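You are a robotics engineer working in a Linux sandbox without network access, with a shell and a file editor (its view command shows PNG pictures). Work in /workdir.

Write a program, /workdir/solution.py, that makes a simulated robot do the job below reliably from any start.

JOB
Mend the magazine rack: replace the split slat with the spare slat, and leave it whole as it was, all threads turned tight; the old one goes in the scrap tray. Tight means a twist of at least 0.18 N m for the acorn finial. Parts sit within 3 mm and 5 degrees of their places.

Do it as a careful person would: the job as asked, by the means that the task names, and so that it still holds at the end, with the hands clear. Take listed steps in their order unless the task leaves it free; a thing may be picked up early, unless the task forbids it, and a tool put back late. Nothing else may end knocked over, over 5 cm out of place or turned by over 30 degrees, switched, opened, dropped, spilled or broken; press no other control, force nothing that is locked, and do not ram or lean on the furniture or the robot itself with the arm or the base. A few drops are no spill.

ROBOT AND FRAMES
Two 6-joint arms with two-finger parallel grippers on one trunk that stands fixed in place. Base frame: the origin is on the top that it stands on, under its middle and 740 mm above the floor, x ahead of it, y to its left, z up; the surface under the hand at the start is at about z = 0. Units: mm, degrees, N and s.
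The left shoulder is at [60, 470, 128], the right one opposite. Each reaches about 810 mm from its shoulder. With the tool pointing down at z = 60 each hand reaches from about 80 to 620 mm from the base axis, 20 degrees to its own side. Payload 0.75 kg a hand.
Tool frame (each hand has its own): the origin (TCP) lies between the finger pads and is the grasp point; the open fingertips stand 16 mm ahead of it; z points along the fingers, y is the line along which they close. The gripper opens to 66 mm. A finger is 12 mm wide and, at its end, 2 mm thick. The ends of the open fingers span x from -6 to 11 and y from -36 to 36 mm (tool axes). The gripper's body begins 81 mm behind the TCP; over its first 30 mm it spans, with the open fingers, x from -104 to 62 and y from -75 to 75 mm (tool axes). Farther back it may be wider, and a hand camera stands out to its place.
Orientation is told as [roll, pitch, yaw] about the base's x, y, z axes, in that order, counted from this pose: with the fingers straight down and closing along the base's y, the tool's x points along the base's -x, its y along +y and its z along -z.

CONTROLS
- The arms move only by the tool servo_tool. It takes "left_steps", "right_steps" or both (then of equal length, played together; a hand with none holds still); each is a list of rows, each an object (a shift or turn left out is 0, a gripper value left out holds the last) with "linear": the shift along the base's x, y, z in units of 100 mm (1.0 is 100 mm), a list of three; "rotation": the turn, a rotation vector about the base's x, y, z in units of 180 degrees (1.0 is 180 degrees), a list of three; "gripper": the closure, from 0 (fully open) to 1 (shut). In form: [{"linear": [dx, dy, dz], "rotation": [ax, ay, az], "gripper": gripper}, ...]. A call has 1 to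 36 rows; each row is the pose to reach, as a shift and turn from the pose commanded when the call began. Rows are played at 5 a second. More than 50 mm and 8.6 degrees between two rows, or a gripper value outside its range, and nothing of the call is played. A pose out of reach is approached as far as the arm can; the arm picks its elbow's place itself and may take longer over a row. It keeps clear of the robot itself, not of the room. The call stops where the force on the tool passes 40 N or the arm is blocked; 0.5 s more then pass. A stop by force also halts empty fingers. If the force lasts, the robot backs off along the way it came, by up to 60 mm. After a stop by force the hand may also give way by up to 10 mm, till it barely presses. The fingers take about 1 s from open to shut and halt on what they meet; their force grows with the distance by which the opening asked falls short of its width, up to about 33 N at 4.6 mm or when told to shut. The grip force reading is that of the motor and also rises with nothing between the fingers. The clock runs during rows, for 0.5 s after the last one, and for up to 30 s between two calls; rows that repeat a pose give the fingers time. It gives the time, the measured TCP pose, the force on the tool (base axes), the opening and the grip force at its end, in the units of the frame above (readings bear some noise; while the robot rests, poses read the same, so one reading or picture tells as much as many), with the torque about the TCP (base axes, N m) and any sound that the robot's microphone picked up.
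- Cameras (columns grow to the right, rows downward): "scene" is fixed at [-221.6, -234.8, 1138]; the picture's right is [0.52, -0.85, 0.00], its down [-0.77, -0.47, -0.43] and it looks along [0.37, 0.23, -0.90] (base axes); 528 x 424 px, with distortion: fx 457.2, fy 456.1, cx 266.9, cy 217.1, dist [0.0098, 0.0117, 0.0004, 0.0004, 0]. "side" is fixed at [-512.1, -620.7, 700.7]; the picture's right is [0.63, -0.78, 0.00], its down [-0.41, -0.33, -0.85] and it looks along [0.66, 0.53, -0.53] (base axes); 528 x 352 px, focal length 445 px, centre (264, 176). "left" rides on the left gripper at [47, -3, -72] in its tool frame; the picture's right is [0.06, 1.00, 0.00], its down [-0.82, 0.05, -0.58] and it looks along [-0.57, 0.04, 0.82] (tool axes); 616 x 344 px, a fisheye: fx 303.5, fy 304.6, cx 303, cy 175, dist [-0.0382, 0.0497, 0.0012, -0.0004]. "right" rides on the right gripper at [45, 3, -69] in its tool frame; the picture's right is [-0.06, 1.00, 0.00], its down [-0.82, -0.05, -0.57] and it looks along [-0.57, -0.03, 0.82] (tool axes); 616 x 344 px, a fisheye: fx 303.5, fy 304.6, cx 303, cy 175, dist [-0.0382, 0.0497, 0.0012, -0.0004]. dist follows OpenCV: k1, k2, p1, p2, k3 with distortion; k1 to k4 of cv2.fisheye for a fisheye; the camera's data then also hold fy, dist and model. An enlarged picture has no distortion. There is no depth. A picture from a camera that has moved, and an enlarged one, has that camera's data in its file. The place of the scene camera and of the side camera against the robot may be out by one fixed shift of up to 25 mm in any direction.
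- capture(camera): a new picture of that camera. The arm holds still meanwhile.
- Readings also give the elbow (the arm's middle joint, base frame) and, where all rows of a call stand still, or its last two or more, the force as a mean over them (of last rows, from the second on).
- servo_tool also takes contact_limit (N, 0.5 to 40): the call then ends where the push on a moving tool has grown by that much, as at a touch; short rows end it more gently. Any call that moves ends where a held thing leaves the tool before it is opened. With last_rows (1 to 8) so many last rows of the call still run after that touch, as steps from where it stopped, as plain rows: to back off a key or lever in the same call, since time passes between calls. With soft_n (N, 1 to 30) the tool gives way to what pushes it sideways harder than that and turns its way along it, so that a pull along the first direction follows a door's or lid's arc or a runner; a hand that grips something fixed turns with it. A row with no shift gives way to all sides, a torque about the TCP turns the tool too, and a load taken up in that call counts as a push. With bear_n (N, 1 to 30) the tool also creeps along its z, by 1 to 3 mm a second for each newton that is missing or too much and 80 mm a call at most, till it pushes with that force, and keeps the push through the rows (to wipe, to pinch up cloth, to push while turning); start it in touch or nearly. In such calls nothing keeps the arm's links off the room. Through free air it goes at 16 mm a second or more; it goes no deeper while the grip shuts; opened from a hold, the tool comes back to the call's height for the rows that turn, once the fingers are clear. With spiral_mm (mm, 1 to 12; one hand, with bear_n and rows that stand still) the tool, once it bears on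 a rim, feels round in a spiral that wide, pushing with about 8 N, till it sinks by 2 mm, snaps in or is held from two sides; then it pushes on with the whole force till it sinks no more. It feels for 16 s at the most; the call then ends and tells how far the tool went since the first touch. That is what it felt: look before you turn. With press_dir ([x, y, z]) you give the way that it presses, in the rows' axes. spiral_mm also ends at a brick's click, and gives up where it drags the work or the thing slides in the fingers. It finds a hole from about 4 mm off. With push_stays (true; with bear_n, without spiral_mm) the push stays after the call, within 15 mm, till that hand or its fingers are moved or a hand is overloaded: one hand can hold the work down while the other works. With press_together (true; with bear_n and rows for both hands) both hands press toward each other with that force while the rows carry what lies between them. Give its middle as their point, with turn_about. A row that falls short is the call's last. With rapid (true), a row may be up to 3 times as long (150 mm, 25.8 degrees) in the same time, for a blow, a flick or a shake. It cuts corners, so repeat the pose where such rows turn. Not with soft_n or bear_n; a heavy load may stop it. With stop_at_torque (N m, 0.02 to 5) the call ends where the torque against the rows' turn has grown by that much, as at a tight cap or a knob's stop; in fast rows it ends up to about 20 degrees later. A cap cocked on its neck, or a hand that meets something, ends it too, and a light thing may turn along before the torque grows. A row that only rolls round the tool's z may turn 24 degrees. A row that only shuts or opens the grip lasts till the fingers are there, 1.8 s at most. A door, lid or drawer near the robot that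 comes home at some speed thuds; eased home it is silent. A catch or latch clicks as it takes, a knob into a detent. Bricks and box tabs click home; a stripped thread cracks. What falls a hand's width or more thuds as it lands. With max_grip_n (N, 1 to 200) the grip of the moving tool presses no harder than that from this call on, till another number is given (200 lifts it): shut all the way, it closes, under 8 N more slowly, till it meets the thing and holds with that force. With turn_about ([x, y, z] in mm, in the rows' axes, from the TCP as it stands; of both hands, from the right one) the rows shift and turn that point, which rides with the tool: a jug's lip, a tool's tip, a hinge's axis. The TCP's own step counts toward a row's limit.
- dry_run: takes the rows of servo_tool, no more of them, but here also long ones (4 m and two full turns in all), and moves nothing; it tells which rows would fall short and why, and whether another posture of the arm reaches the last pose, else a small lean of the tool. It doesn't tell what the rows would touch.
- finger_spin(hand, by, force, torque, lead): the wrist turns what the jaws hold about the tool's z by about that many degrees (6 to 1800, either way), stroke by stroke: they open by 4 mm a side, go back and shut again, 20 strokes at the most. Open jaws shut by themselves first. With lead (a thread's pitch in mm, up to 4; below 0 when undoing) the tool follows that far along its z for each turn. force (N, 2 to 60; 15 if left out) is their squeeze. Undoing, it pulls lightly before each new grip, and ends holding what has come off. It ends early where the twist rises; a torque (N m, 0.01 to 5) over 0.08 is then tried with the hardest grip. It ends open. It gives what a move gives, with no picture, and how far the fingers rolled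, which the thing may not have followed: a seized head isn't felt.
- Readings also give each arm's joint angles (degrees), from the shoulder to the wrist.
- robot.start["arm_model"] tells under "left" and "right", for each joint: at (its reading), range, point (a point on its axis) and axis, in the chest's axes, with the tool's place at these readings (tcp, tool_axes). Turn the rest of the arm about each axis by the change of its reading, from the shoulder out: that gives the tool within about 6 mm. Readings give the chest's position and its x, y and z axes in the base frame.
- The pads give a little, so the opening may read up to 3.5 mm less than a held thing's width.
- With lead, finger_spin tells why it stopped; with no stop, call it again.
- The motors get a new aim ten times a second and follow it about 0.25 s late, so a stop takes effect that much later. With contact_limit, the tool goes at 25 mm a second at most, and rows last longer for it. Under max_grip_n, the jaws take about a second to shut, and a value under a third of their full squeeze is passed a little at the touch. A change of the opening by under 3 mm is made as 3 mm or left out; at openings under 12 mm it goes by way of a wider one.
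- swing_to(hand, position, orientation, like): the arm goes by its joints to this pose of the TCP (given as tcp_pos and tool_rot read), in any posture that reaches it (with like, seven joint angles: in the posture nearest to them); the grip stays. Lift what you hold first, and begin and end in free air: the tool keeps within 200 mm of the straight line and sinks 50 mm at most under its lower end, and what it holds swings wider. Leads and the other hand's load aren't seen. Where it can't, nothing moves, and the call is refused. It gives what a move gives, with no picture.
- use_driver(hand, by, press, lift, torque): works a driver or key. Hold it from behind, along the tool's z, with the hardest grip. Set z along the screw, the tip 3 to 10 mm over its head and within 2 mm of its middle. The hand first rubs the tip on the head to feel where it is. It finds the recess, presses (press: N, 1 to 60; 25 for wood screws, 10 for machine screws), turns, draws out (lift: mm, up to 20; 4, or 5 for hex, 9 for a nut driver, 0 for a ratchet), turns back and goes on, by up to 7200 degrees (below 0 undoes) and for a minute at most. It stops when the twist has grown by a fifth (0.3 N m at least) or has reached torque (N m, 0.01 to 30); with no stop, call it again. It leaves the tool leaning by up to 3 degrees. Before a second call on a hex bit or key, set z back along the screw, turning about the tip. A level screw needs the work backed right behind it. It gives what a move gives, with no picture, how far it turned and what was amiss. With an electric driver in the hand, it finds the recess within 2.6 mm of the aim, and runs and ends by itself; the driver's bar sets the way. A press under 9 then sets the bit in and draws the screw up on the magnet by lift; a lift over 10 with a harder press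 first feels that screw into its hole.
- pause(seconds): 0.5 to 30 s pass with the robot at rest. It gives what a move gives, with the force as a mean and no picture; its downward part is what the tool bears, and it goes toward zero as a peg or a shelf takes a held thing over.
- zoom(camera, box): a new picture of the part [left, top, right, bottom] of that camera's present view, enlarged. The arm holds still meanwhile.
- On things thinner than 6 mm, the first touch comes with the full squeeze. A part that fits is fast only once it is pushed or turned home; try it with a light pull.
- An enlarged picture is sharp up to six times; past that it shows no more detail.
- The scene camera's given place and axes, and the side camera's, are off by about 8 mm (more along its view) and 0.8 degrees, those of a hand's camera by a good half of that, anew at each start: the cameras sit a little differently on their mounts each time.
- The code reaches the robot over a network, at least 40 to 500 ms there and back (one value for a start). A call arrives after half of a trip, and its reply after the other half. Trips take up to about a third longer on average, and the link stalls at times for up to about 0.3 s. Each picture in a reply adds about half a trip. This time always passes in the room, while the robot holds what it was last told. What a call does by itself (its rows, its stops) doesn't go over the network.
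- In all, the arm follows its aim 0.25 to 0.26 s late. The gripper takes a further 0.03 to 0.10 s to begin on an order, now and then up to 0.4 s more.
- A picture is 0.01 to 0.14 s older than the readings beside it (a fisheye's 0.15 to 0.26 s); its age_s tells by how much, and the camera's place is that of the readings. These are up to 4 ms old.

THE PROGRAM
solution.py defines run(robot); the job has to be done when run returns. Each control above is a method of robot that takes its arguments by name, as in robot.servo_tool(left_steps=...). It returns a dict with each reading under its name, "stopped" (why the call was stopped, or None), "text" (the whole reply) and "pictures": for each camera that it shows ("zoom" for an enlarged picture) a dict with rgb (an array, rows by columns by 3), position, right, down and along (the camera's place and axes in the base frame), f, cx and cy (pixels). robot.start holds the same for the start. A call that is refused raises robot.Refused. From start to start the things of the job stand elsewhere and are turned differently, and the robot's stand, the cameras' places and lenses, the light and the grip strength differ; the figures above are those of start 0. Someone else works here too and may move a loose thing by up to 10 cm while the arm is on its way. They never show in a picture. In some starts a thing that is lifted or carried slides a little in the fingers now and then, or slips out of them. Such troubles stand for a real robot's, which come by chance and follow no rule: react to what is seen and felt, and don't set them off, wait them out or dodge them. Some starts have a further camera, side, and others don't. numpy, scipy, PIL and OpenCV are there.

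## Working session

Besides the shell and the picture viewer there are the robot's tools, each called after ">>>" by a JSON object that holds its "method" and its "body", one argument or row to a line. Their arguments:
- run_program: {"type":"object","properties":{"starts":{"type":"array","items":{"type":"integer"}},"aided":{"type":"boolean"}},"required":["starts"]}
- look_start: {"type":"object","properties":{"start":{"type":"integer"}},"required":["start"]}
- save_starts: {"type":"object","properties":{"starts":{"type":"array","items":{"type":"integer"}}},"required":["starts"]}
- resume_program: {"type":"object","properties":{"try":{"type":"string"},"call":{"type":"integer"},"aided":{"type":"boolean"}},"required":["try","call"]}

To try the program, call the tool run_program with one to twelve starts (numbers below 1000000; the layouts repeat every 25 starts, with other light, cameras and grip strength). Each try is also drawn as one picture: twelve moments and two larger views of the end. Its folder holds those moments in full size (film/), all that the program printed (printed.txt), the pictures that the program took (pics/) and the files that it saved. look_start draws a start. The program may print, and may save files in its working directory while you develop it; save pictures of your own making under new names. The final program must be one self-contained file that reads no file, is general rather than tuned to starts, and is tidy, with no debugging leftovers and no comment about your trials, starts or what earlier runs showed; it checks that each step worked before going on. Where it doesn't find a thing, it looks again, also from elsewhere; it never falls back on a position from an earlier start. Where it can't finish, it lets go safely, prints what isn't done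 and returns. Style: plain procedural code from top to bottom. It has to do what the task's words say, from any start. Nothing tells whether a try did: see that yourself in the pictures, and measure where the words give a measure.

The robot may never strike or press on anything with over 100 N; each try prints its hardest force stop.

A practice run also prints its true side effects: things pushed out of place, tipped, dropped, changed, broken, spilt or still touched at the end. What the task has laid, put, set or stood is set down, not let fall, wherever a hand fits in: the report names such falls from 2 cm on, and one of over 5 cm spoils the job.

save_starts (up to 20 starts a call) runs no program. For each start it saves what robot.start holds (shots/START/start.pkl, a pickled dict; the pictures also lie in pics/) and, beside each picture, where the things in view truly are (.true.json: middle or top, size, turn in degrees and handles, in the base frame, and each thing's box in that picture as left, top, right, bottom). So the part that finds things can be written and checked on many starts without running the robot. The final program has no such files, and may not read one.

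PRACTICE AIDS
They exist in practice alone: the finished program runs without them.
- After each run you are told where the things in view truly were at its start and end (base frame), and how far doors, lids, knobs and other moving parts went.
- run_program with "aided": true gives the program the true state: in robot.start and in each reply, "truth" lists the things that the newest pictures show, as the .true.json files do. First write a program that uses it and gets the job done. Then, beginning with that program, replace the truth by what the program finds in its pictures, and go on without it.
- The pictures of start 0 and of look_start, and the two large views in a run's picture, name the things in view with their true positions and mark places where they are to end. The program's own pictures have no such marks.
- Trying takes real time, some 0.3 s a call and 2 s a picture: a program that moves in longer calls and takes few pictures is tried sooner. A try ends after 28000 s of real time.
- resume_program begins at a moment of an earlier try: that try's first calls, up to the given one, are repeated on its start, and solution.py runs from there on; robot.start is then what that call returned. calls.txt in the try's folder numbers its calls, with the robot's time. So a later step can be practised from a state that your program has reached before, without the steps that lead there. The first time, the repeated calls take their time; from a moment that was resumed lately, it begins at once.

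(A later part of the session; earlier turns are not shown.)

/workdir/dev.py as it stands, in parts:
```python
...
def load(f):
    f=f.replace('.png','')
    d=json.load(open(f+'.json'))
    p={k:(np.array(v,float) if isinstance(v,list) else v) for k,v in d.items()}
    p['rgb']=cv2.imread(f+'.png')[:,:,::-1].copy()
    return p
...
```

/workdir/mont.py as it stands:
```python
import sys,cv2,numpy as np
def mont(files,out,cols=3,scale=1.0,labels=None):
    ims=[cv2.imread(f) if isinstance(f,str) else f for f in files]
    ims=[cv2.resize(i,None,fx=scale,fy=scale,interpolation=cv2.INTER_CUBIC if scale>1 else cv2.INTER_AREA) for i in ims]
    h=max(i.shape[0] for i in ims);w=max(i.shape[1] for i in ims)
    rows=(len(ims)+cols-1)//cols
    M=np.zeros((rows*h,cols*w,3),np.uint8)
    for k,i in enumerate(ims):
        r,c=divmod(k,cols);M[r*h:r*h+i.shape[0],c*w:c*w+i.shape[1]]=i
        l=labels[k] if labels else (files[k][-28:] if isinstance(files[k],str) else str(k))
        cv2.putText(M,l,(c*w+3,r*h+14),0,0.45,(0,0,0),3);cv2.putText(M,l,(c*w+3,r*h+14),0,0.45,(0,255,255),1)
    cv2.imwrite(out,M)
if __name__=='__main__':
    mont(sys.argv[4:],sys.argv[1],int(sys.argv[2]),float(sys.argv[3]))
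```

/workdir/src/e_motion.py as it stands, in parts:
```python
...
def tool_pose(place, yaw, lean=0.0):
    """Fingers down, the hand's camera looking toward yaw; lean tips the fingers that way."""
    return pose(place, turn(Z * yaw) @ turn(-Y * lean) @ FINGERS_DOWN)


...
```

>>> {"method": "resume_program", "body": {
  "try": "runs/014_start0",
  "call": 274,
  "aided": true
}}

```text
start 0: the program ran to its end; ended at 549 s after 145 calls; force stops 0; side effects: wr frame was pushed out of place; wr slat5 is still touched; picture: runs/016_start0/film.png
truly, at the start (base frame, mm): ash slat middle [78.0, -50.0, 56.0], turned -90.0 degrees; ash slat middle [78.0, -50.0, 81.0], turned -90.0 degrees; spare slat middle [106.0, -298.0, 12.0], turned -3.0 degrees; ash slat middle [78.0, -50.0, 131.0], turned -90.0 degrees; ash slat middle [78.0, -50.0, 156.0], turned -90.0 degrees; ash slat middle [78.0, -50.0, 181.0], turned -90.0 degrees; top rail middle [78.0, -50.0, 204.0], turned -90.0 degrees; acorn finial middle [78.0, 86.0, 231.0], turned -90.0 degrees; acorn finial middle [78.0, -186.0, 231.0], turned -90.0 degrees; split slat middle [78.0, -50.0, 106.0], turned -90.0 degrees; scrap top [130.0, 260.0, 4.0], turned -90.0 degrees; leaflet middle [432.0, -390.0, 133.0], turned -105.0 degrees; magazine rack middle [141.0, -50.0, 125.0], turned -90.0 degrees; carpenter pencil middle [539.0, 457.0, 4.0], turned -84.0 degrees; scrap tray middle [130.0, 260.0, 18.0], turned -90.0 degrees
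truly, at the end (base frame, mm): ash slat middle [172.0, 12.0, 56.0], turned -88.0 degrees; ash slat middle [172.0, 12.0, 81.0], turned -88.0 degrees; spare slat middle [106.0, -298.0, 12.0], turned -3.0 degrees; ash slat middle [172.0, 13.0, 131.0], turned -88.0 degrees; ash slat middle [172.0, 13.0, 156.0], turned -88.0 degrees; ash slat middle [174.0, 13.0, 217.0], turned -88.0 degrees; top rail middle [393.0, 339.0, 8.0], turned -90.0 degrees; acorn finial middle [332.0, 377.0, 19.0], turned 167.0 degrees; acorn finial middle [321.0, -163.0, 14.0], turned -67.0 degrees; split slat middle [172.0, 13.0, 106.0], turned -88.0 degrees; scrap top [130.0, 260.0, 4.0], turned -90.0 degrees; magazine rack middle [235.0, 15.0, 125.0], turned -88.0 degrees; leaflet middle [432.0, -390.0, 133.0], turned -105.0 degrees; scrap tray middle [130.0, 260.0, 18.0], turned -90.0 degrees
```

```bash
cd /workdir; head -32 runs/016_start0/log.txt | cut -c1-170;  tail -n +33 runs/016_start0/log.txt | grep -v "^  see" | cut -c1-150
```

```text
mv 429 r [ 239.3 -199.1  250. ] err [ 0.2 -0.4 -0.7] [-0.1  0.  -0.4] dq [-0.1 -0.1  0.2  0.  -0.1  0.3] F [-4.2, -5.3, -5.2] o 66.1  
mv 430 l [171.6  13.2 218.3] err [-0.  -1.8 -6.7] [0.5 0.2 0.3] dq [ 0.   0.7  0.2  0.  -0.4  0.3] F [2.6, -12.4, 5.0] o 10.8  
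mv 431 l [171.6  13.2 218.3] err [ 1.4 -0.5  1.3] [-0.1 -0.1 -0.2] dq [-0.1  0.1 -0.4 -0.1  0.1 -0.3] F [3.1, -11.2, 1.5] o 10.8  
mv 432 l [171.6  13.2 218.3] err [1.2 0.3 0.4] [-0.2 -0.1 -0.2] dq [-0.1 -0.1  0.2 -0.  -0.2 -0.3] F [0.3, -2.2, -2.6] o 10.8  
  see 001 left camera f303 rack share 0.63 n 82 step [ 0.25  0.28  0.07  0.04  0.01 -0.15] sur 0.6 sd [0.36 0.59 0.31 0.11 0.1  0.18] 
  see 002 left camera f303 slat share 0.63 n 45 step [-0.06  0.12  0.06 -0.23 -0.01 -0.01] sur 0.3 sd [0.09 1.98 0.63 0.46 0.4  0.09] 
  see 003 left camera f1540 rack share 0.68 n 73 step [ 0.47 -0.63 -0.55  0.16  0.03 -0.03] sur 2.2 sd [0.37 0.39 0.24 0.1  0.09 0.15] 
  see 004 left camera f1540 slat share 0.57 n 61 step [-0.1  -0.43 -0.27 -0.03  0.02  0.01] sur 0.6 sd [0.06 1.11 0.29 0.24 0.37 0.04] 
  see 005 right camera f303 rack share 0.52 n 227 step [-0.4   0.96  0.43  0.07  0.03 -0.02] sur 1.1 sd [0.28 0.32 0.32 0.07 0.09 0.08] 
  see 006 right camera f303 slat share 0.45 n 20 step [-0.05  0.16  0.08 -0.01  0.03  0.01] sur 0.3 sd [0.37 0.81 0.47 0.21 0.39 0.14] 
  see 007 right camera f1661 rack share 0.45 n 145 step [ 0.53  0.27 -0.29  0.   -0.16 -0.03] sur 1.5 sd [0.23 0.35 0.25 0.09 0.07 0.07] 
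  see 008 right camera f1661 slat share 0.23 n 30 step [ 0.18  0.86 -0.2  -0.15  0.18 -0.05] sur 1.3 sd [0.32 0.36 0.39 0.16 0.3  0.12] REJECTED
ENDS [   0.6 -129.2  205.9    0.4  130.7  203.2] [-0.6 -0.1  0.1] doubt [0.3  0.78 0.36 0.2  0.37 0.12]
  see 009 left camera f303 rack share 0.63 n 81 step [ 0.38  0.21  0.08  0.03 -0.03  0.03] sur 1.2 sd [0.27 0.39 0.22 0.1  0.08 0.12] 
  see 010 left camera f303 slat share 0.63 n 45 step [-0.08  0.02  0.05  0.   -0.01 -0.01] sur 0.4 sd [0.08 0.81 0.32 0.19 0.37 0.07] 
  see 011 left camera f1542 rack share 0.70 n 74 step [ 0.08  0.03 -0.32  0.11  0.03  0.01] sur 1.7 sd [0.3  0.33 0.21 0.09 0.08 0.11] 
  see 012 left camera f1542 slat share 0.56 n 60 step [-0.04 -0.15  0.09 -0.06  0.01  0.01] sur 0.9 sd [0.06 0.66 0.21 0.15 0.34 0.04] 
  see 013 right camera f303 rack share 0.53 n 230 step [-0.37 -0.12 -0.03 -0.01  0.05 -0.  ] sur 0.9 sd [0.24 0.27 0.26 0.07 0.08 0.07] 
  see 014 right camera f303 slat share 0.46 n 20 step [-0.04  0.1   0.06 -0.01  0.03  0.01] sur 0.3 sd [0.32 0.6  0.37 0.16 0.35 0.12] 
  see 015 right camera f1661 rack share 0.45 n 146 step [ 0.28  0.03 -0.29  0.   -0.1  -0.01] sur 1.2 sd [0.21 0.31 0.23 0.08 0.06 0.06] 
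  see 016 right camera f1661 slat share 0.20 n 26 step [-0.07  0.27 -0.12 -0.05  0.21 -0.06] sur 1.0 sd [0.27 0.28 0.33 0.13 0.27 0.11] REJECTED
ENDS [   0.5 -129.2  206.2    0.1  130.8  203.1] [-0.7 -0.1  0.1] doubt [0.24 0.56 0.26 0.14 0.34 0.1 ]
mv 437 l [172.   13.1 215.5] err [-1.5 -0.3 -1.6] [0.1 0.  0.1] dq [ 0.2  0.1  0.2 -0.  -0.1  0.2] F [-2.9, 10.7, -4.8] o 10.8  
mv 438 l [172.   13.1 215.5] err [ 1.4  0.7 -0.3] [0.2 0.1 0. ] dq [-0.2  0.1 -0.1  0.   0.3 -0.1] F [-2.4, 7.3, -6.9] o 10.8  
mv 440 l [172.   13.1 215.5] err [ 1.   0.1 -1.9] [ 0.2 -0.1 -0. ] dq [-0.1  0.1  0.2 -0.1 -0.2 -0.1] F [2.8, -9.6, 4.6] o 10.8  
mv 441 l [172.   13.1 215.5] err [-0.2  0.3 -2.1] [0.3 0.2 0. ] dq [-0.   0.1  0.2  0.1 -0.   0. ] F [0.6, -4.6, -1.7] o 10.8  
mv 442 l [172.   13.1 215.5] err [-0.2 -0.5  0.8] [-0.   0.1  0. ] dq [-0.   0.1 -0.3  0.1  0.2  0. ] F [-0.6, 3.0, -6.0] o 10.8  
mv 443 l [172.   13.1 215.5] err [-0.4 -0.8 -1.2] [-0.  0. -0.] dq [ 0.   0.1  0.1  0.  -0.2 -0. ] F [4.0, -14.6, 5.6] o 10.8  
  see 017 left camera f303 rack share 0.64 n 82 step [-0.45  0.15  0.14  0.03  0.03 -0.06] sur 1.0 sd [0.28 0.48 0.24 0.1  0.09 0.12] 
  see 018 left camera f303 slat share 0.65 n 46 step [ 0.03 -0.    0.07  0.01 -0.    0.02] sur 0.3 sd [0.08 0.62 0.28 0.15 0.34 0.06] 
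  see 019 left camera f1583 rack share 0.66 n 80 step [-0.28 -0.43 -0.03  0.04  0.   -0.05] sur 1.4 sd [0.31 0.35 0.22 0.09 0.08 0.11] 
  see 020 left camera f1583 slat share 0.57 n 59 step [ 0.16 -0.12 -0.02 -0.03  0.02  0.09] sur 1.3 sd [0.06 0.55 0.19 0.13 0.32 0.04] 
ENDS [   0.2 -130.6  199.8   -0.3  129.4  199.8] [ 0.  -0.   0.1] doubt [0.21 0.31 0.23 0.1  0.25 0.08]
TRY 0 [   0.2 -130.6  199.8   -0.3  129.4  199.8] [ 0.  -0.   0.1]
mv 447 l [172.   12.6 196.2] err [-0.5  0.3  1. ] [0. 0. 0.] dq [ 0.  -0.1 -0.  -0.   0.1  0.1] F [2.2, -8.0, 4.9] o 10.8  
blind [  -0.2 -130.3  182.7   -0.8  129.7  182.8] [ 0.  -0.   0.1]
ENDS [  -0.4 -130.3  182.4   -1.2  129.7  182.8] [0.1 0.1 0.2] doubt [0.24 0.41 0.3  0.14 0.28 0.1 ]
[([172.0, 13.0, 195.0], 1)]
mv 452 l [172.2  13.3 218.5] err [-0.7  0.6 -1.3] [0.3 0.2 0.1] dq [0.  0.1 0.1 0.1 0.1 0.2] F [-1.7, 6.0, -5.4] o 10.8  
ENDS [  -0.5 -129.   202.3   -0.8  131.   203.2] [0.2 0.2 0.1] doubt [0.34 0.96 0.52 0.33 0.55 0.16]
mv 454 l [173.   12.9 215.4] err [-0.7  0.9 -2. ] [ 0.2 -0.   0.1] dq [ 0.1 -0.1  0.5 -0.1 -0.2  0.2] F [0.7, -4.9, 5.2] o 10.8  
mv 455 l [173.   12.9 215.4] err [-0.4  0.7 -1.5] [0.4 0.  0.1] dq [ 0.1  0.1  0.1 -0.1  0.2  0.2] F [-3.7, 12.9, -6.7] o 10.8  
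mv 456 l [173.   12.9 215.4] err [ 1.3 -0.3 -1. ] [ 0.  -0.1 -0.3] dq [-0.1  0.1  0.  -0.  -0.1 -0.4] F [1.1, -3.6, -0.2] o 10.8  
mv 457 l [173.   12.9 215.4] err [ 0.2 -0.7 -0.8] [-0.1 -0.  -0.1] dq [-0.   0.1  0.1  0.  -0.2 -0.1] F [1.3, -3.6, -0.7] o 10.8  
mv 458 l [173.   12.9 215.4] err [-0.3 -0.8 -0.6] [-0.1 -0.  -0.1] dq [ 0.   0.1  0.   0.  -0.2 -0. ] F [1.4, -6.8, -0.5] o 10.8  
mv 459 l [173.   12.9 215.4] err [-1.3  0.5 -0.3] [0.2 0.4 0.1] dq [ 0.   0.  -0.   0.3  0.3  0.2] F [-1.0, 2.1, -6.0] o 10.8  
ENDS [  -0.3 -128.6  200.2   -1.4  131.4  202.2] [0.4 1.  0.2] doubt [0.23 0.31 0.27 0.13 0.27 0.09]
TRY 0.8 [  -0.3 -128.6  200.2   -1.4  131.4  202.2] [0.4 1.  0.2]
mv 464 l [171.6  13.7 197.3] err [-0.  -0.6  2.9] [-0.2 -0.  -0.1] dq [ 0.  -0.1 -0.4  0.   0.3 -0.1] F [1.0, -6.1, 4.5] o 10.8  
blind [  -0.5 -129.2  185.5   -1.2  130.8  186.6] [0.2 1.  0.1]
ENDS [  -0.1 -129.1  179.9   -0.9  130.6  191.4] [2.5 0.6 0.2] doubt [0.23 0.37 0.31 0.15 0.3  0.1 ]
[([172.0, 13.0, 198.0], 3)]
mv 468 l [172.   13.  218.6] err [ 0.1 -1.6 -5.2] [0.8 0.2 0.1] dq [ 0.   0.9 -0.4 -0.   0.4  0.1] F [0.6, -2.5, -5.1] o 10.8  
mv 469 l [172.   13.  218.6] err [ 1.  -0.2  3.4] [-0.8 -0.2  0.1] dq [-0.1 -0.5  0.1 -0.  -0.4 -0.1] F [3.1, -15.2, 4.4] o 10.8  
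mv 470 l [172.   13.  218.6] err [ 0.5  0.2 -1.8] [ 0.3  0.  -0. ] dq [-0.   0.2 -0.  -0.1  0.1 -0. ] F [-2.6, 11.8, -6.1] o 10.8  
ENDS [   0.5 -129.8  200.9    0.7  130.2  203.8] [ 0.6  0.  -0. ] doubt [0.35 0.87 0.51 0.31 0.55 0.16]
mv 472 l [173.5  13.1 215.5] err [ 0.7 -0.3 -1.5] [0.4 0.2 0. ] dq [-0.1  0.4 -0.4  0.1  0.4 -0.1] F [3.2, -15.0, 4.0] o 10.8  
mv 473 l [173.5  13.1 215.5] err [ 0.   0.2 -0.2] [ 0.1 -0.1 -0. ] dq [ 0.  -0.   0.1 -0.1 -0.   0. ] F [3.5, -15.2, 3.5] o 10.8  
ENDS [   1.6 -129.2  200.6    1.   130.8  201.7] [0.3 0.4 0.1] doubt [0.22 0.31 0.25 0.12 0.27 0.09]
TRY 1.5 [   1.6 -129.2  200.6    1.   130.8  201.7] [0.3 0.4 0.1]
mv 478 l [173.5  13.6 197.4] err [-2.  -0.2  2. ] [-0.3  0.2 -0. ] dq [ 0.2 -0.3  0.   0.2 -0.   0.1] F [0.7, -5.7, 5.0] o 10.8  
blind [  -0.5 -129.4  185.2   -1.   130.6  185.1] [-0.   0.6  0.1]
ENDS [  -0.1 -129.3  184.3   -0.8  130.7  185.4] [ 0.2 -0.   0.2] doubt [0.23 0.36 0.32 0.16 0.3  0.1 ]
[([172.0, 13.0, 197.0], 1)]
mv 482 l [172.1  12.7 218.4] err [ 0.   0.3 -3.4] [ 0.4 -0.1  0.1] dq [ 0.1  0.1  0.4 -0.2 -0.3  0.1] F [-0.2, 3.1, -6.9] o 10.8  
mv 483 l [172.1  12.7 218.4] err [-0.3 -0.1  0.4] [0.1 0.1 0. ] dq [ 0.   0.1 -0.2  0.   0.3  0.1] F [-0.3, -0.7, -5.8] o 10.8  
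ENDS [  -0.4 -130.1  204.4   -0.4  129.9  204.4] [-0.   0.1 -0. ] doubt [0.34 0.86 0.49 0.31 0.56 0.16]
mv 485 l [174.4  12.8 215.3] err [ 0.7 -0.7  4. ] [-0.5  0.   0.1] dq [-0.1 -0.2 -0.5  0.2  0.2 -0. ] F [0.8, -3.1, 4.7] o 10.8  
mv 486 l [174.4  12.8 215.3] err [ 0.1  0.4 -2.7] [ 0.2  0.2 -0. ] dq [-0.1  0.1  0.4  0.1 -0.2 -0.1] F [1.0, -1.5, 4.8] o 10.8  
mv 487 l [174.4  12.8 215.3] err [-0.5 -0.   0.1] [ 0.2  0.1 -0. ] dq [ 0.   0.1 -0.2  0.   0.3  0.1] F [-0.1, 4.0, -6.5] o 10.8  
ENDS [   1.5 -129.5  200.9    2.   130.5  201.1] [ 0.   0.5 -0.1] doubt [0.23 0.31 0.26 0.13 0.24 0.09]
TRY 2.2 [   1.5 -129.5  200.9    2.   130.5  201.1] [ 0.   0.5 -0.1]
mv 492 l [174.   12.9 197.5] err [-2.2 -0.4  3.3] [-0.4 -0.   0.1] dq [ 0.3 -0.3 -0.1 -0.   0.   0.4] F [-0.1, -4.6, 6.2] o 10.8  
blind [  -0.5 -129.9  187.    -0.5  130.1  185.5] [-0.3  0.5  0. ]
ENDS [  -0.  -130.3  193.    -0.6  129.4  180.5] [-2.8  0.3  0.1] doubt [0.24 0.37 0.3  0.15 0.29 0.1 ]
[([172.0, 12.0, 199.0], 3)]
mv 496 l [172.   12.2 218. ] err [ 0.3 -0.1 -1. ] [-0.  -0.   0.1] dq [-0.  -0.   0.2 -0.  -0.2  0.1] F [-3.0, 12.6, -6.4] o 10.8  
ENDS [   0.4 -130.2  203.5    0.2  129.8  202.3] [-0.3 -0.   0. ] doubt [0.34 0.88 0.5  0.31 0.55 0.16]
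mv 498 l [175.   12.3 215.1] err [0.4 0.3 2.1] [-0.3 -0.   0. ] dq [-0.1 -0.2 -0.   0.1 -0.  -0.1] F [-1.8, 2.4, -0.3] o 10.8  
mv 499 l [175.   12.3 215.1] err [ 0.5  0.2 -0.4] [0. 0. 0.] dq [-0.1  0.   0.1  0.  -0.  -0. ] F [-0.9, 2.1, 1.2] o 10.8  
mv 500 l [175.   12.3 215.1] err [ 0.   0.  -0.8] [0.1 0.  0. ] dq [ 0.   0.1  0.  -0.   0.   0. ] F [-1.7, 7.8, -2.6] o 10.8  
mv 501 l [175.   12.3 215.1] err [-0.1 -0.1 -0.7] [ 0.2 -0.1  0. ] dq [ 0.1  0.1 -0.  -0.1  0.1  0.1] F [2.8, -7.5, -0.3] o 10.8  
mv 502 l [175.   12.3 215.1] err [-0.8 -0.3 -0.6] [0.1 0.1 0. ] dq [ 0.1  0.1  0.   0.1 -0.   0.1] F [1.3, -7.1, -1.4] o 10.8  
mv 504 l [175.   12.3 215.1] err [-0.1 -0.5  1. ] [-0.2 -0.1  0. ] dq [ 0.  -0.1 -0.  -0.1 -0.1  0.1] F [2.8, -16.4, 5.1] o 10.8  
ENDS [   3.  -130.4  202.5    2.3  129.6  202.2] [-0.1  0.4  0.1] doubt [0.22 0.31 0.27 0.13 0.27 0.09]
TRY 3.0 [   3.  -130.4  202.5    2.3  129.6  202.2] [-0.1  0.4  0.1]
mv 508 l [174.9  11.9 198.1] err [ 0.1  0.6 11.5] [-1.6 -0.4 -0. ] dq [-0.  -1.3 -0.1  0.  -0.2 -0.1] F [2.0, -6.6, 13.7] o 10.8  
blind [   3.2 -130.2  199.6    2.5  129.7  192.1] [-1.7  0.1  0.1]
ENDS [   3.1 -130.2  196.4    2.6  129.7  193.8] [-0.6 -0.1  0.1] doubt [0.21 0.34 0.27 0.13 0.25 0.09]
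[([176.0, 12.0, 208.0], 2)]
mv 512 l [172.2  12.6 218.5] err [-0.3  0.6 -3.9] [0.3 0.  0.1] dq [ 0.   0.1  0.6 -0.1 -0.4  0.1] F [-2.8, 11.1, -5.9] o 10.8  
mv 513 l [172.2  12.6 218.5] err [-0.6 -0.   1.7] [0.1 0.2 0.1] dq [ 0.   0.1 -0.5  0.1  0.6  0.2] F [-1.7, 4.9, -6.4] o 10.8  
ENDS [  -0.4 -129.9  205.6   -0.7  130.1  206.3] [0.1 0.1 0.1] doubt [0.33 0.85 0.5  0.31 0.53 0.15]
mv 515 l [171.   12.4 215.2] err [ 0.6  0.5 -1.8] [ 0.2  0.  -0.2] dq [-0.1  0.   0.3  0.1 -0.2 -0.3] F [3.5, -16.0, 4.4] o 10.8  
mv 516 l [171.   12.4 215.2] err [-0.5  0.1  0.5] [ 0.2 -0.2 -0.3] dq [ 0.1  0.1 -0.2 -0.2  0.3 -0.1] F [1.8, -4.1, -3.4] o 10.8  
mv 517 l [171.   12.4 215.2] err [0.6 0.1 0.7] [-0.   0.  -0.1] dq [-0.1  0.  -0.1  0.1  0.1 -0.2] F [4.1, -14.4, 4.6] o 10.8  
mv 518 l [171.   12.4 215.2] err [ 0.4  0.9 -0.5] [-0.   0.   0.1] dq [-0.1 -0.2  0.4  0.  -0.2  0. ] F [4.5, -16.0, 4.0] o 10.8  
mv 519 l [171.   12.4 215.2] err [ 0.3  0.8 -0.4] [-0.   0.1  0.6] dq [-0.1 -0.1  0.3  0.  -0.2  0.5] F [-1.5, 5.9, -3.0] o 10.8  
mv 520 l [171.   12.4 215.2] err [-0.9 -0.5  0.7] [-0.  -0.3 -0.2] dq [ 0.2  0.  -0.2 -0.3  0.1  0.1] F [-1.0, 9.2, -3.6] o 10.8  
ENDS [  -2.2 -130.1  201.7   -1.9  129.9  202.8] [ 0.2 -0.3 -0.1] doubt [0.22 0.31 0.25 0.12 0.24 0.09]
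TRY -1.2 [  -2.2 -130.1  201.7   -1.9  129.9  202.8] [ 0.2 -0.3 -0.1]
mv 525 l [170.1  12.  198.2] err [ 1.2 -0.1  0.2] [-0.1  0.1  0.2] dq [-0.2  0.  -0.1  0.1 -0.   0. ] F [0.4, -3.8, 6.0] o 10.8  
blind [  -0.6 -130.2  184.1   -1.2  129.8  184.8] [ 0.2 -0.2  0.1]
ENDS [  -0.5 -130.6  193.4   -0.9  128.7  174.9] [-4.1 -0.4  0.1] doubt [0.24 0.35 0.29 0.15 0.29 0.1 ]
[([172.0, 12.0, 196.0], 4)]
mv 529 l [172.1  12.  217.9] err [-0.4 -0.5  0.2] [-0.3 -0.   0. ] dq [ 0.  -0.1  0.2  0.  -0.3  0.1] F [-2.9, 13.6, -7.6] o 10.8  
ENDS [  -0.5 -130.3  205.5   -0.2  129.7  203.1] [-0.5  0.  -0.1] doubt [0.34 0.85 0.52 0.32 0.55 0.16]
mv 531 l [170.   11.6 214.8] err [1.3 0.  2.8] [-0.3  0.  -0.1] dq [-0.2 -0.2 -0.3  0.1  0.1 -0.3] F [-0.2, 0.4, 3.5] o 10.8  
mv 532 l [170.   11.6 214.8] err [0.7 0.1 2.5] [-0.2  0.  -0.1] dq [-0.1 -0.1 -0.3  0.1  0.2 -0.2] F [0.4, -2.4, 4.4] o 10.8  
mv 533 l [170.   11.6 214.8] err [0.7 0.1 2.2] [-0.2  0.  -0.2] dq [-0.1 -0.1 -0.2  0.1  0.1 -0.3] F [1.0, -1.6, 4.2] o 10.8  
mv 534 l [170.   11.6 214.8] err [0.7 0.2 2. ] [-0.1  0.  -0.2] dq [-0.1 -0.1 -0.2  0.1  0.2 -0.3] F [0.2, -1.5, 3.6] o 10.8  
mv 536 l [170.   11.6 214.8] err [0.5 0.1 1.7] [-0.1  0.  -0.2] dq [-0.1 -0.1 -0.2  0.1  0.2 -0.3] F [-0.3, -1.1, 4.3] o 10.8  
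mv 537 l [170.   11.6 214.8] err [0.4 0.1 1.5] [-0.1  0.  -0.2] dq [-0.1 -0.1 -0.2  0.1  0.1 -0.3] F [1.2, -1.0, 2.9] o 10.8  
ENDS [  -2.  -129.6  202.3   -1.7  130.4  203. ] [ 0.1  0.8 -0.1] doubt [0.22 0.31 0.26 0.12 0.24 0.09]
TRY -2.0 [  -2.  -129.6  202.3   -1.7  130.4  203. ] [ 0.1  0.8 -0.1]
mv 541 l [170.5  11.9 198.3] err [ 3.6 -0.9 10.8] [-0.5  0.4 -0.4] dq [-0.7  0.1 -2.1  0.6  1.7 -1.1] F [2.7, -14.5, 5.7] o 10.8  
blind [   0.5 -130.7  196.3    2.8  129.3  194.6] [-0.4  1.2 -0.5]
ENDS [   0.5 -130.9  195.5    2.6  129.1  196.2] [ 0.2  1.2 -0.5] doubt [0.23 0.31 0.29 0.14 0.27 0.1 ]
[([175.0, 12.0, 208.0], 0)]
mv 545 l [172.1  12.1 217.5] err [ 1.6 -0.7 13.3] [-0.9 -0.2  0.1] dq [-0.2 -0.3 -2.1  0.1  1.4 -0.1] F [0.5, -3.2, -5.5] o 10.8  
mv 546 l [172.1  12.1 217.5] err [ 1.  -0.2  8.3] [-0.6 -0.1 -0.4] dq [-0.2 -0.3 -1.2  0.2  0.8 -0.6] F [0.7, -2.4, 0.8] o 10.8  
mv 547 l [172.1  12.1 217.5] err [0.4 0.5 4.3] [-0.3  0.2 -0.2] dq [-0.2 -0.2 -0.4  0.3  0.4 -0.3] F [0.8, -3.0, 4.3] o 10.8  
mv 548 l [172.1  12.1 217.5] err [1.1 0.4 0.9] [-0.1  0.1  0.3] dq [-0.2 -0.1 -0.   0.1  0.   0.1] F [-1.2, 3.2, -1.3] o 10.8  
ENDS [   1.5 -129.8  205.1    1.1  130.2  203.9] [-0.3  0.   0.1] doubt [0.34 0.84 0.52 0.32 0.54 0.15]
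SAVED f clock 548.4
```

```bash
cd /workdir
python3 mont.py v/a.png 3 1.0 shots/{1,5,9,16,17,21}/pics/000_scene.png; python3 mont.py v/b.png 3 1.0 shots/{1,5,9,16,17,21}/pics/000_side.png; python3 - <<'EOF'
import json,glob
for s in range(25):
    th={}
    for f in glob.glob(f'/workdir/shots/{s}/pics/*.true.json'):
        for t in json.load(open(f))['things']: th[t['name']]=t
    print(s,th['magazine rack']['centre'][:2],'spare',th['spare slat']['centre'][:2],th['spare slat']['yaw'],'leaf',th['leaflet']['centre'][:2],th['leaflet']['yaw'], json.load(open(f'/workdir/shots/{s}/pics/000_scene.json'))['position'])
EOF
```

```text
0 [141.0, -50.0] spare [106.0, -298.0] -3.0 leaf [432.0, -390.0] -105.0 [-221.6, -234.8, 1138.0]
1 [141.0, -50.0] spare [122.0, -318.0] -22.0 leaf [445.0, -363.0] -84.0 [-173.5, -186.6, 1205.2]
2 [141.0, -50.0] spare [140.0, -295.0] 5.0 leaf [469.0, -336.0] -91.0 [-242.5, -136.6, 1171.9]
3 [141.0, -50.0] spare [122.0, -317.0] -175.0 leaf [458.0, -313.0] -94.0 [-286.6, -139.2, 1505.9]
4 [141.0, -100.0] spare [75.0, -330.0] -169.0 leaf [475.0, -359.0] -93.0 [-368.1, -48.4, 1513.0]
5 [191.0, -100.0] spare [261.0, -442.0] 71.0 leaf [484.0, -344.0] -82.0 [-205.1, -61.6, 1162.6]
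6 [141.0, -50.0] spare [82.0, -309.0] -167.0 leaf [459.0, -442.0] -84.0 [-423.6, -124.4, 1538.0]
7 [191.0, -50.0] spare [192.0, -315.0] 172.0 leaf [496.0, -335.0] -79.0 [-277.2, -153.3, 1522.2]
8 [191.0, -50.0] spare [248.0, -274.0] 168.0 leaf [520.0, -453.0] -89.0 [-587.8, -1456.9, 1113.0]
9 [191.0, -100.0] spare [323.0, -295.0] -86.0 leaf [492.0, -476.0] -100.0 [-249.4, -33.9, 1192.1]
10 [191.0, -100.0] spare [116.0, -340.0] -4.0 leaf [416.0, -369.0] -96.0 [-135.0, 79.4, 1190.0]
11 [191.0, -100.0] spare [104.0, -324.0] 180.0 leaf [424.0, -514.0] -93.0 [-432.9, -758.1, 868.8]
12 [141.0, -100.0] spare [78.0, -330.0] -10.0 leaf [414.0, -437.0] -96.0 [-217.2, -108.6, 1213.0]
13 [191.0, -100.0] spare [126.0, -319.0] 175.0 leaf [523.0, -506.0] -93.0 [-242.0, 58.9, 1222.1]
14 [141.0, -50.0] spare [110.0, -304.0] 13.0 leaf [450.0, -406.0] -100.0 [-424.9, -613.2, 1341.4]
15 [191.0, -100.0] spare [176.0, -330.0] 179.0 leaf [474.0, -434.0] -87.0 [-225.3, -207.3, 1573.3]
16 [141.0, -50.0] spare [52.0, -336.0] 11.0 leaf [348.0, -441.0] -92.0 [-145.5, 13.8, 1233.7]
17 [141.0, -50.0] spare [54.0, -287.0] 20.0 leaf [445.0, -301.0] -80.0 [-207.8, -50.2, 1195.2]
18 [141.0, -50.0] spare [69.0, -279.0] -16.0 leaf [475.0, -406.0] -89.0 [-170.5, -102.7, 1239.6]
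19 [191.0, -50.0] spare [125.0, -290.0] -21.0 leaf [507.0, -424.0] -92.0 [-152.6, 75.0, 1222.4]
20 [191.0, -100.0] spare [119.0, -317.0] -180.0 leaf [486.0, -439.0] -95.0 [-500.7, -876.5, 1144.2]
21 [141.0, -50.0] spare [106.0, -330.0] -11.0 leaf [384.0, -330.0] -79.0 [-242.6, -104.8, 1179.0]
22 [191.0, -100.0] spare [153.0, -323.0] -175.0 leaf [520.0, -496.0] -86.0 [-177.8, -243.5, 1250.5]
23 [191.0, -100.0] spare [101.0, -308.0] 14.0 leaf [470.0, -448.0] -91.0 [-163.7, 14.7, 1244.0]
24 [191.0, -50.0] spare [157.0, -314.0] 179.0 leaf [507.0, -438.0] -89.0 [376.8, -11.8, 1256.3]
```

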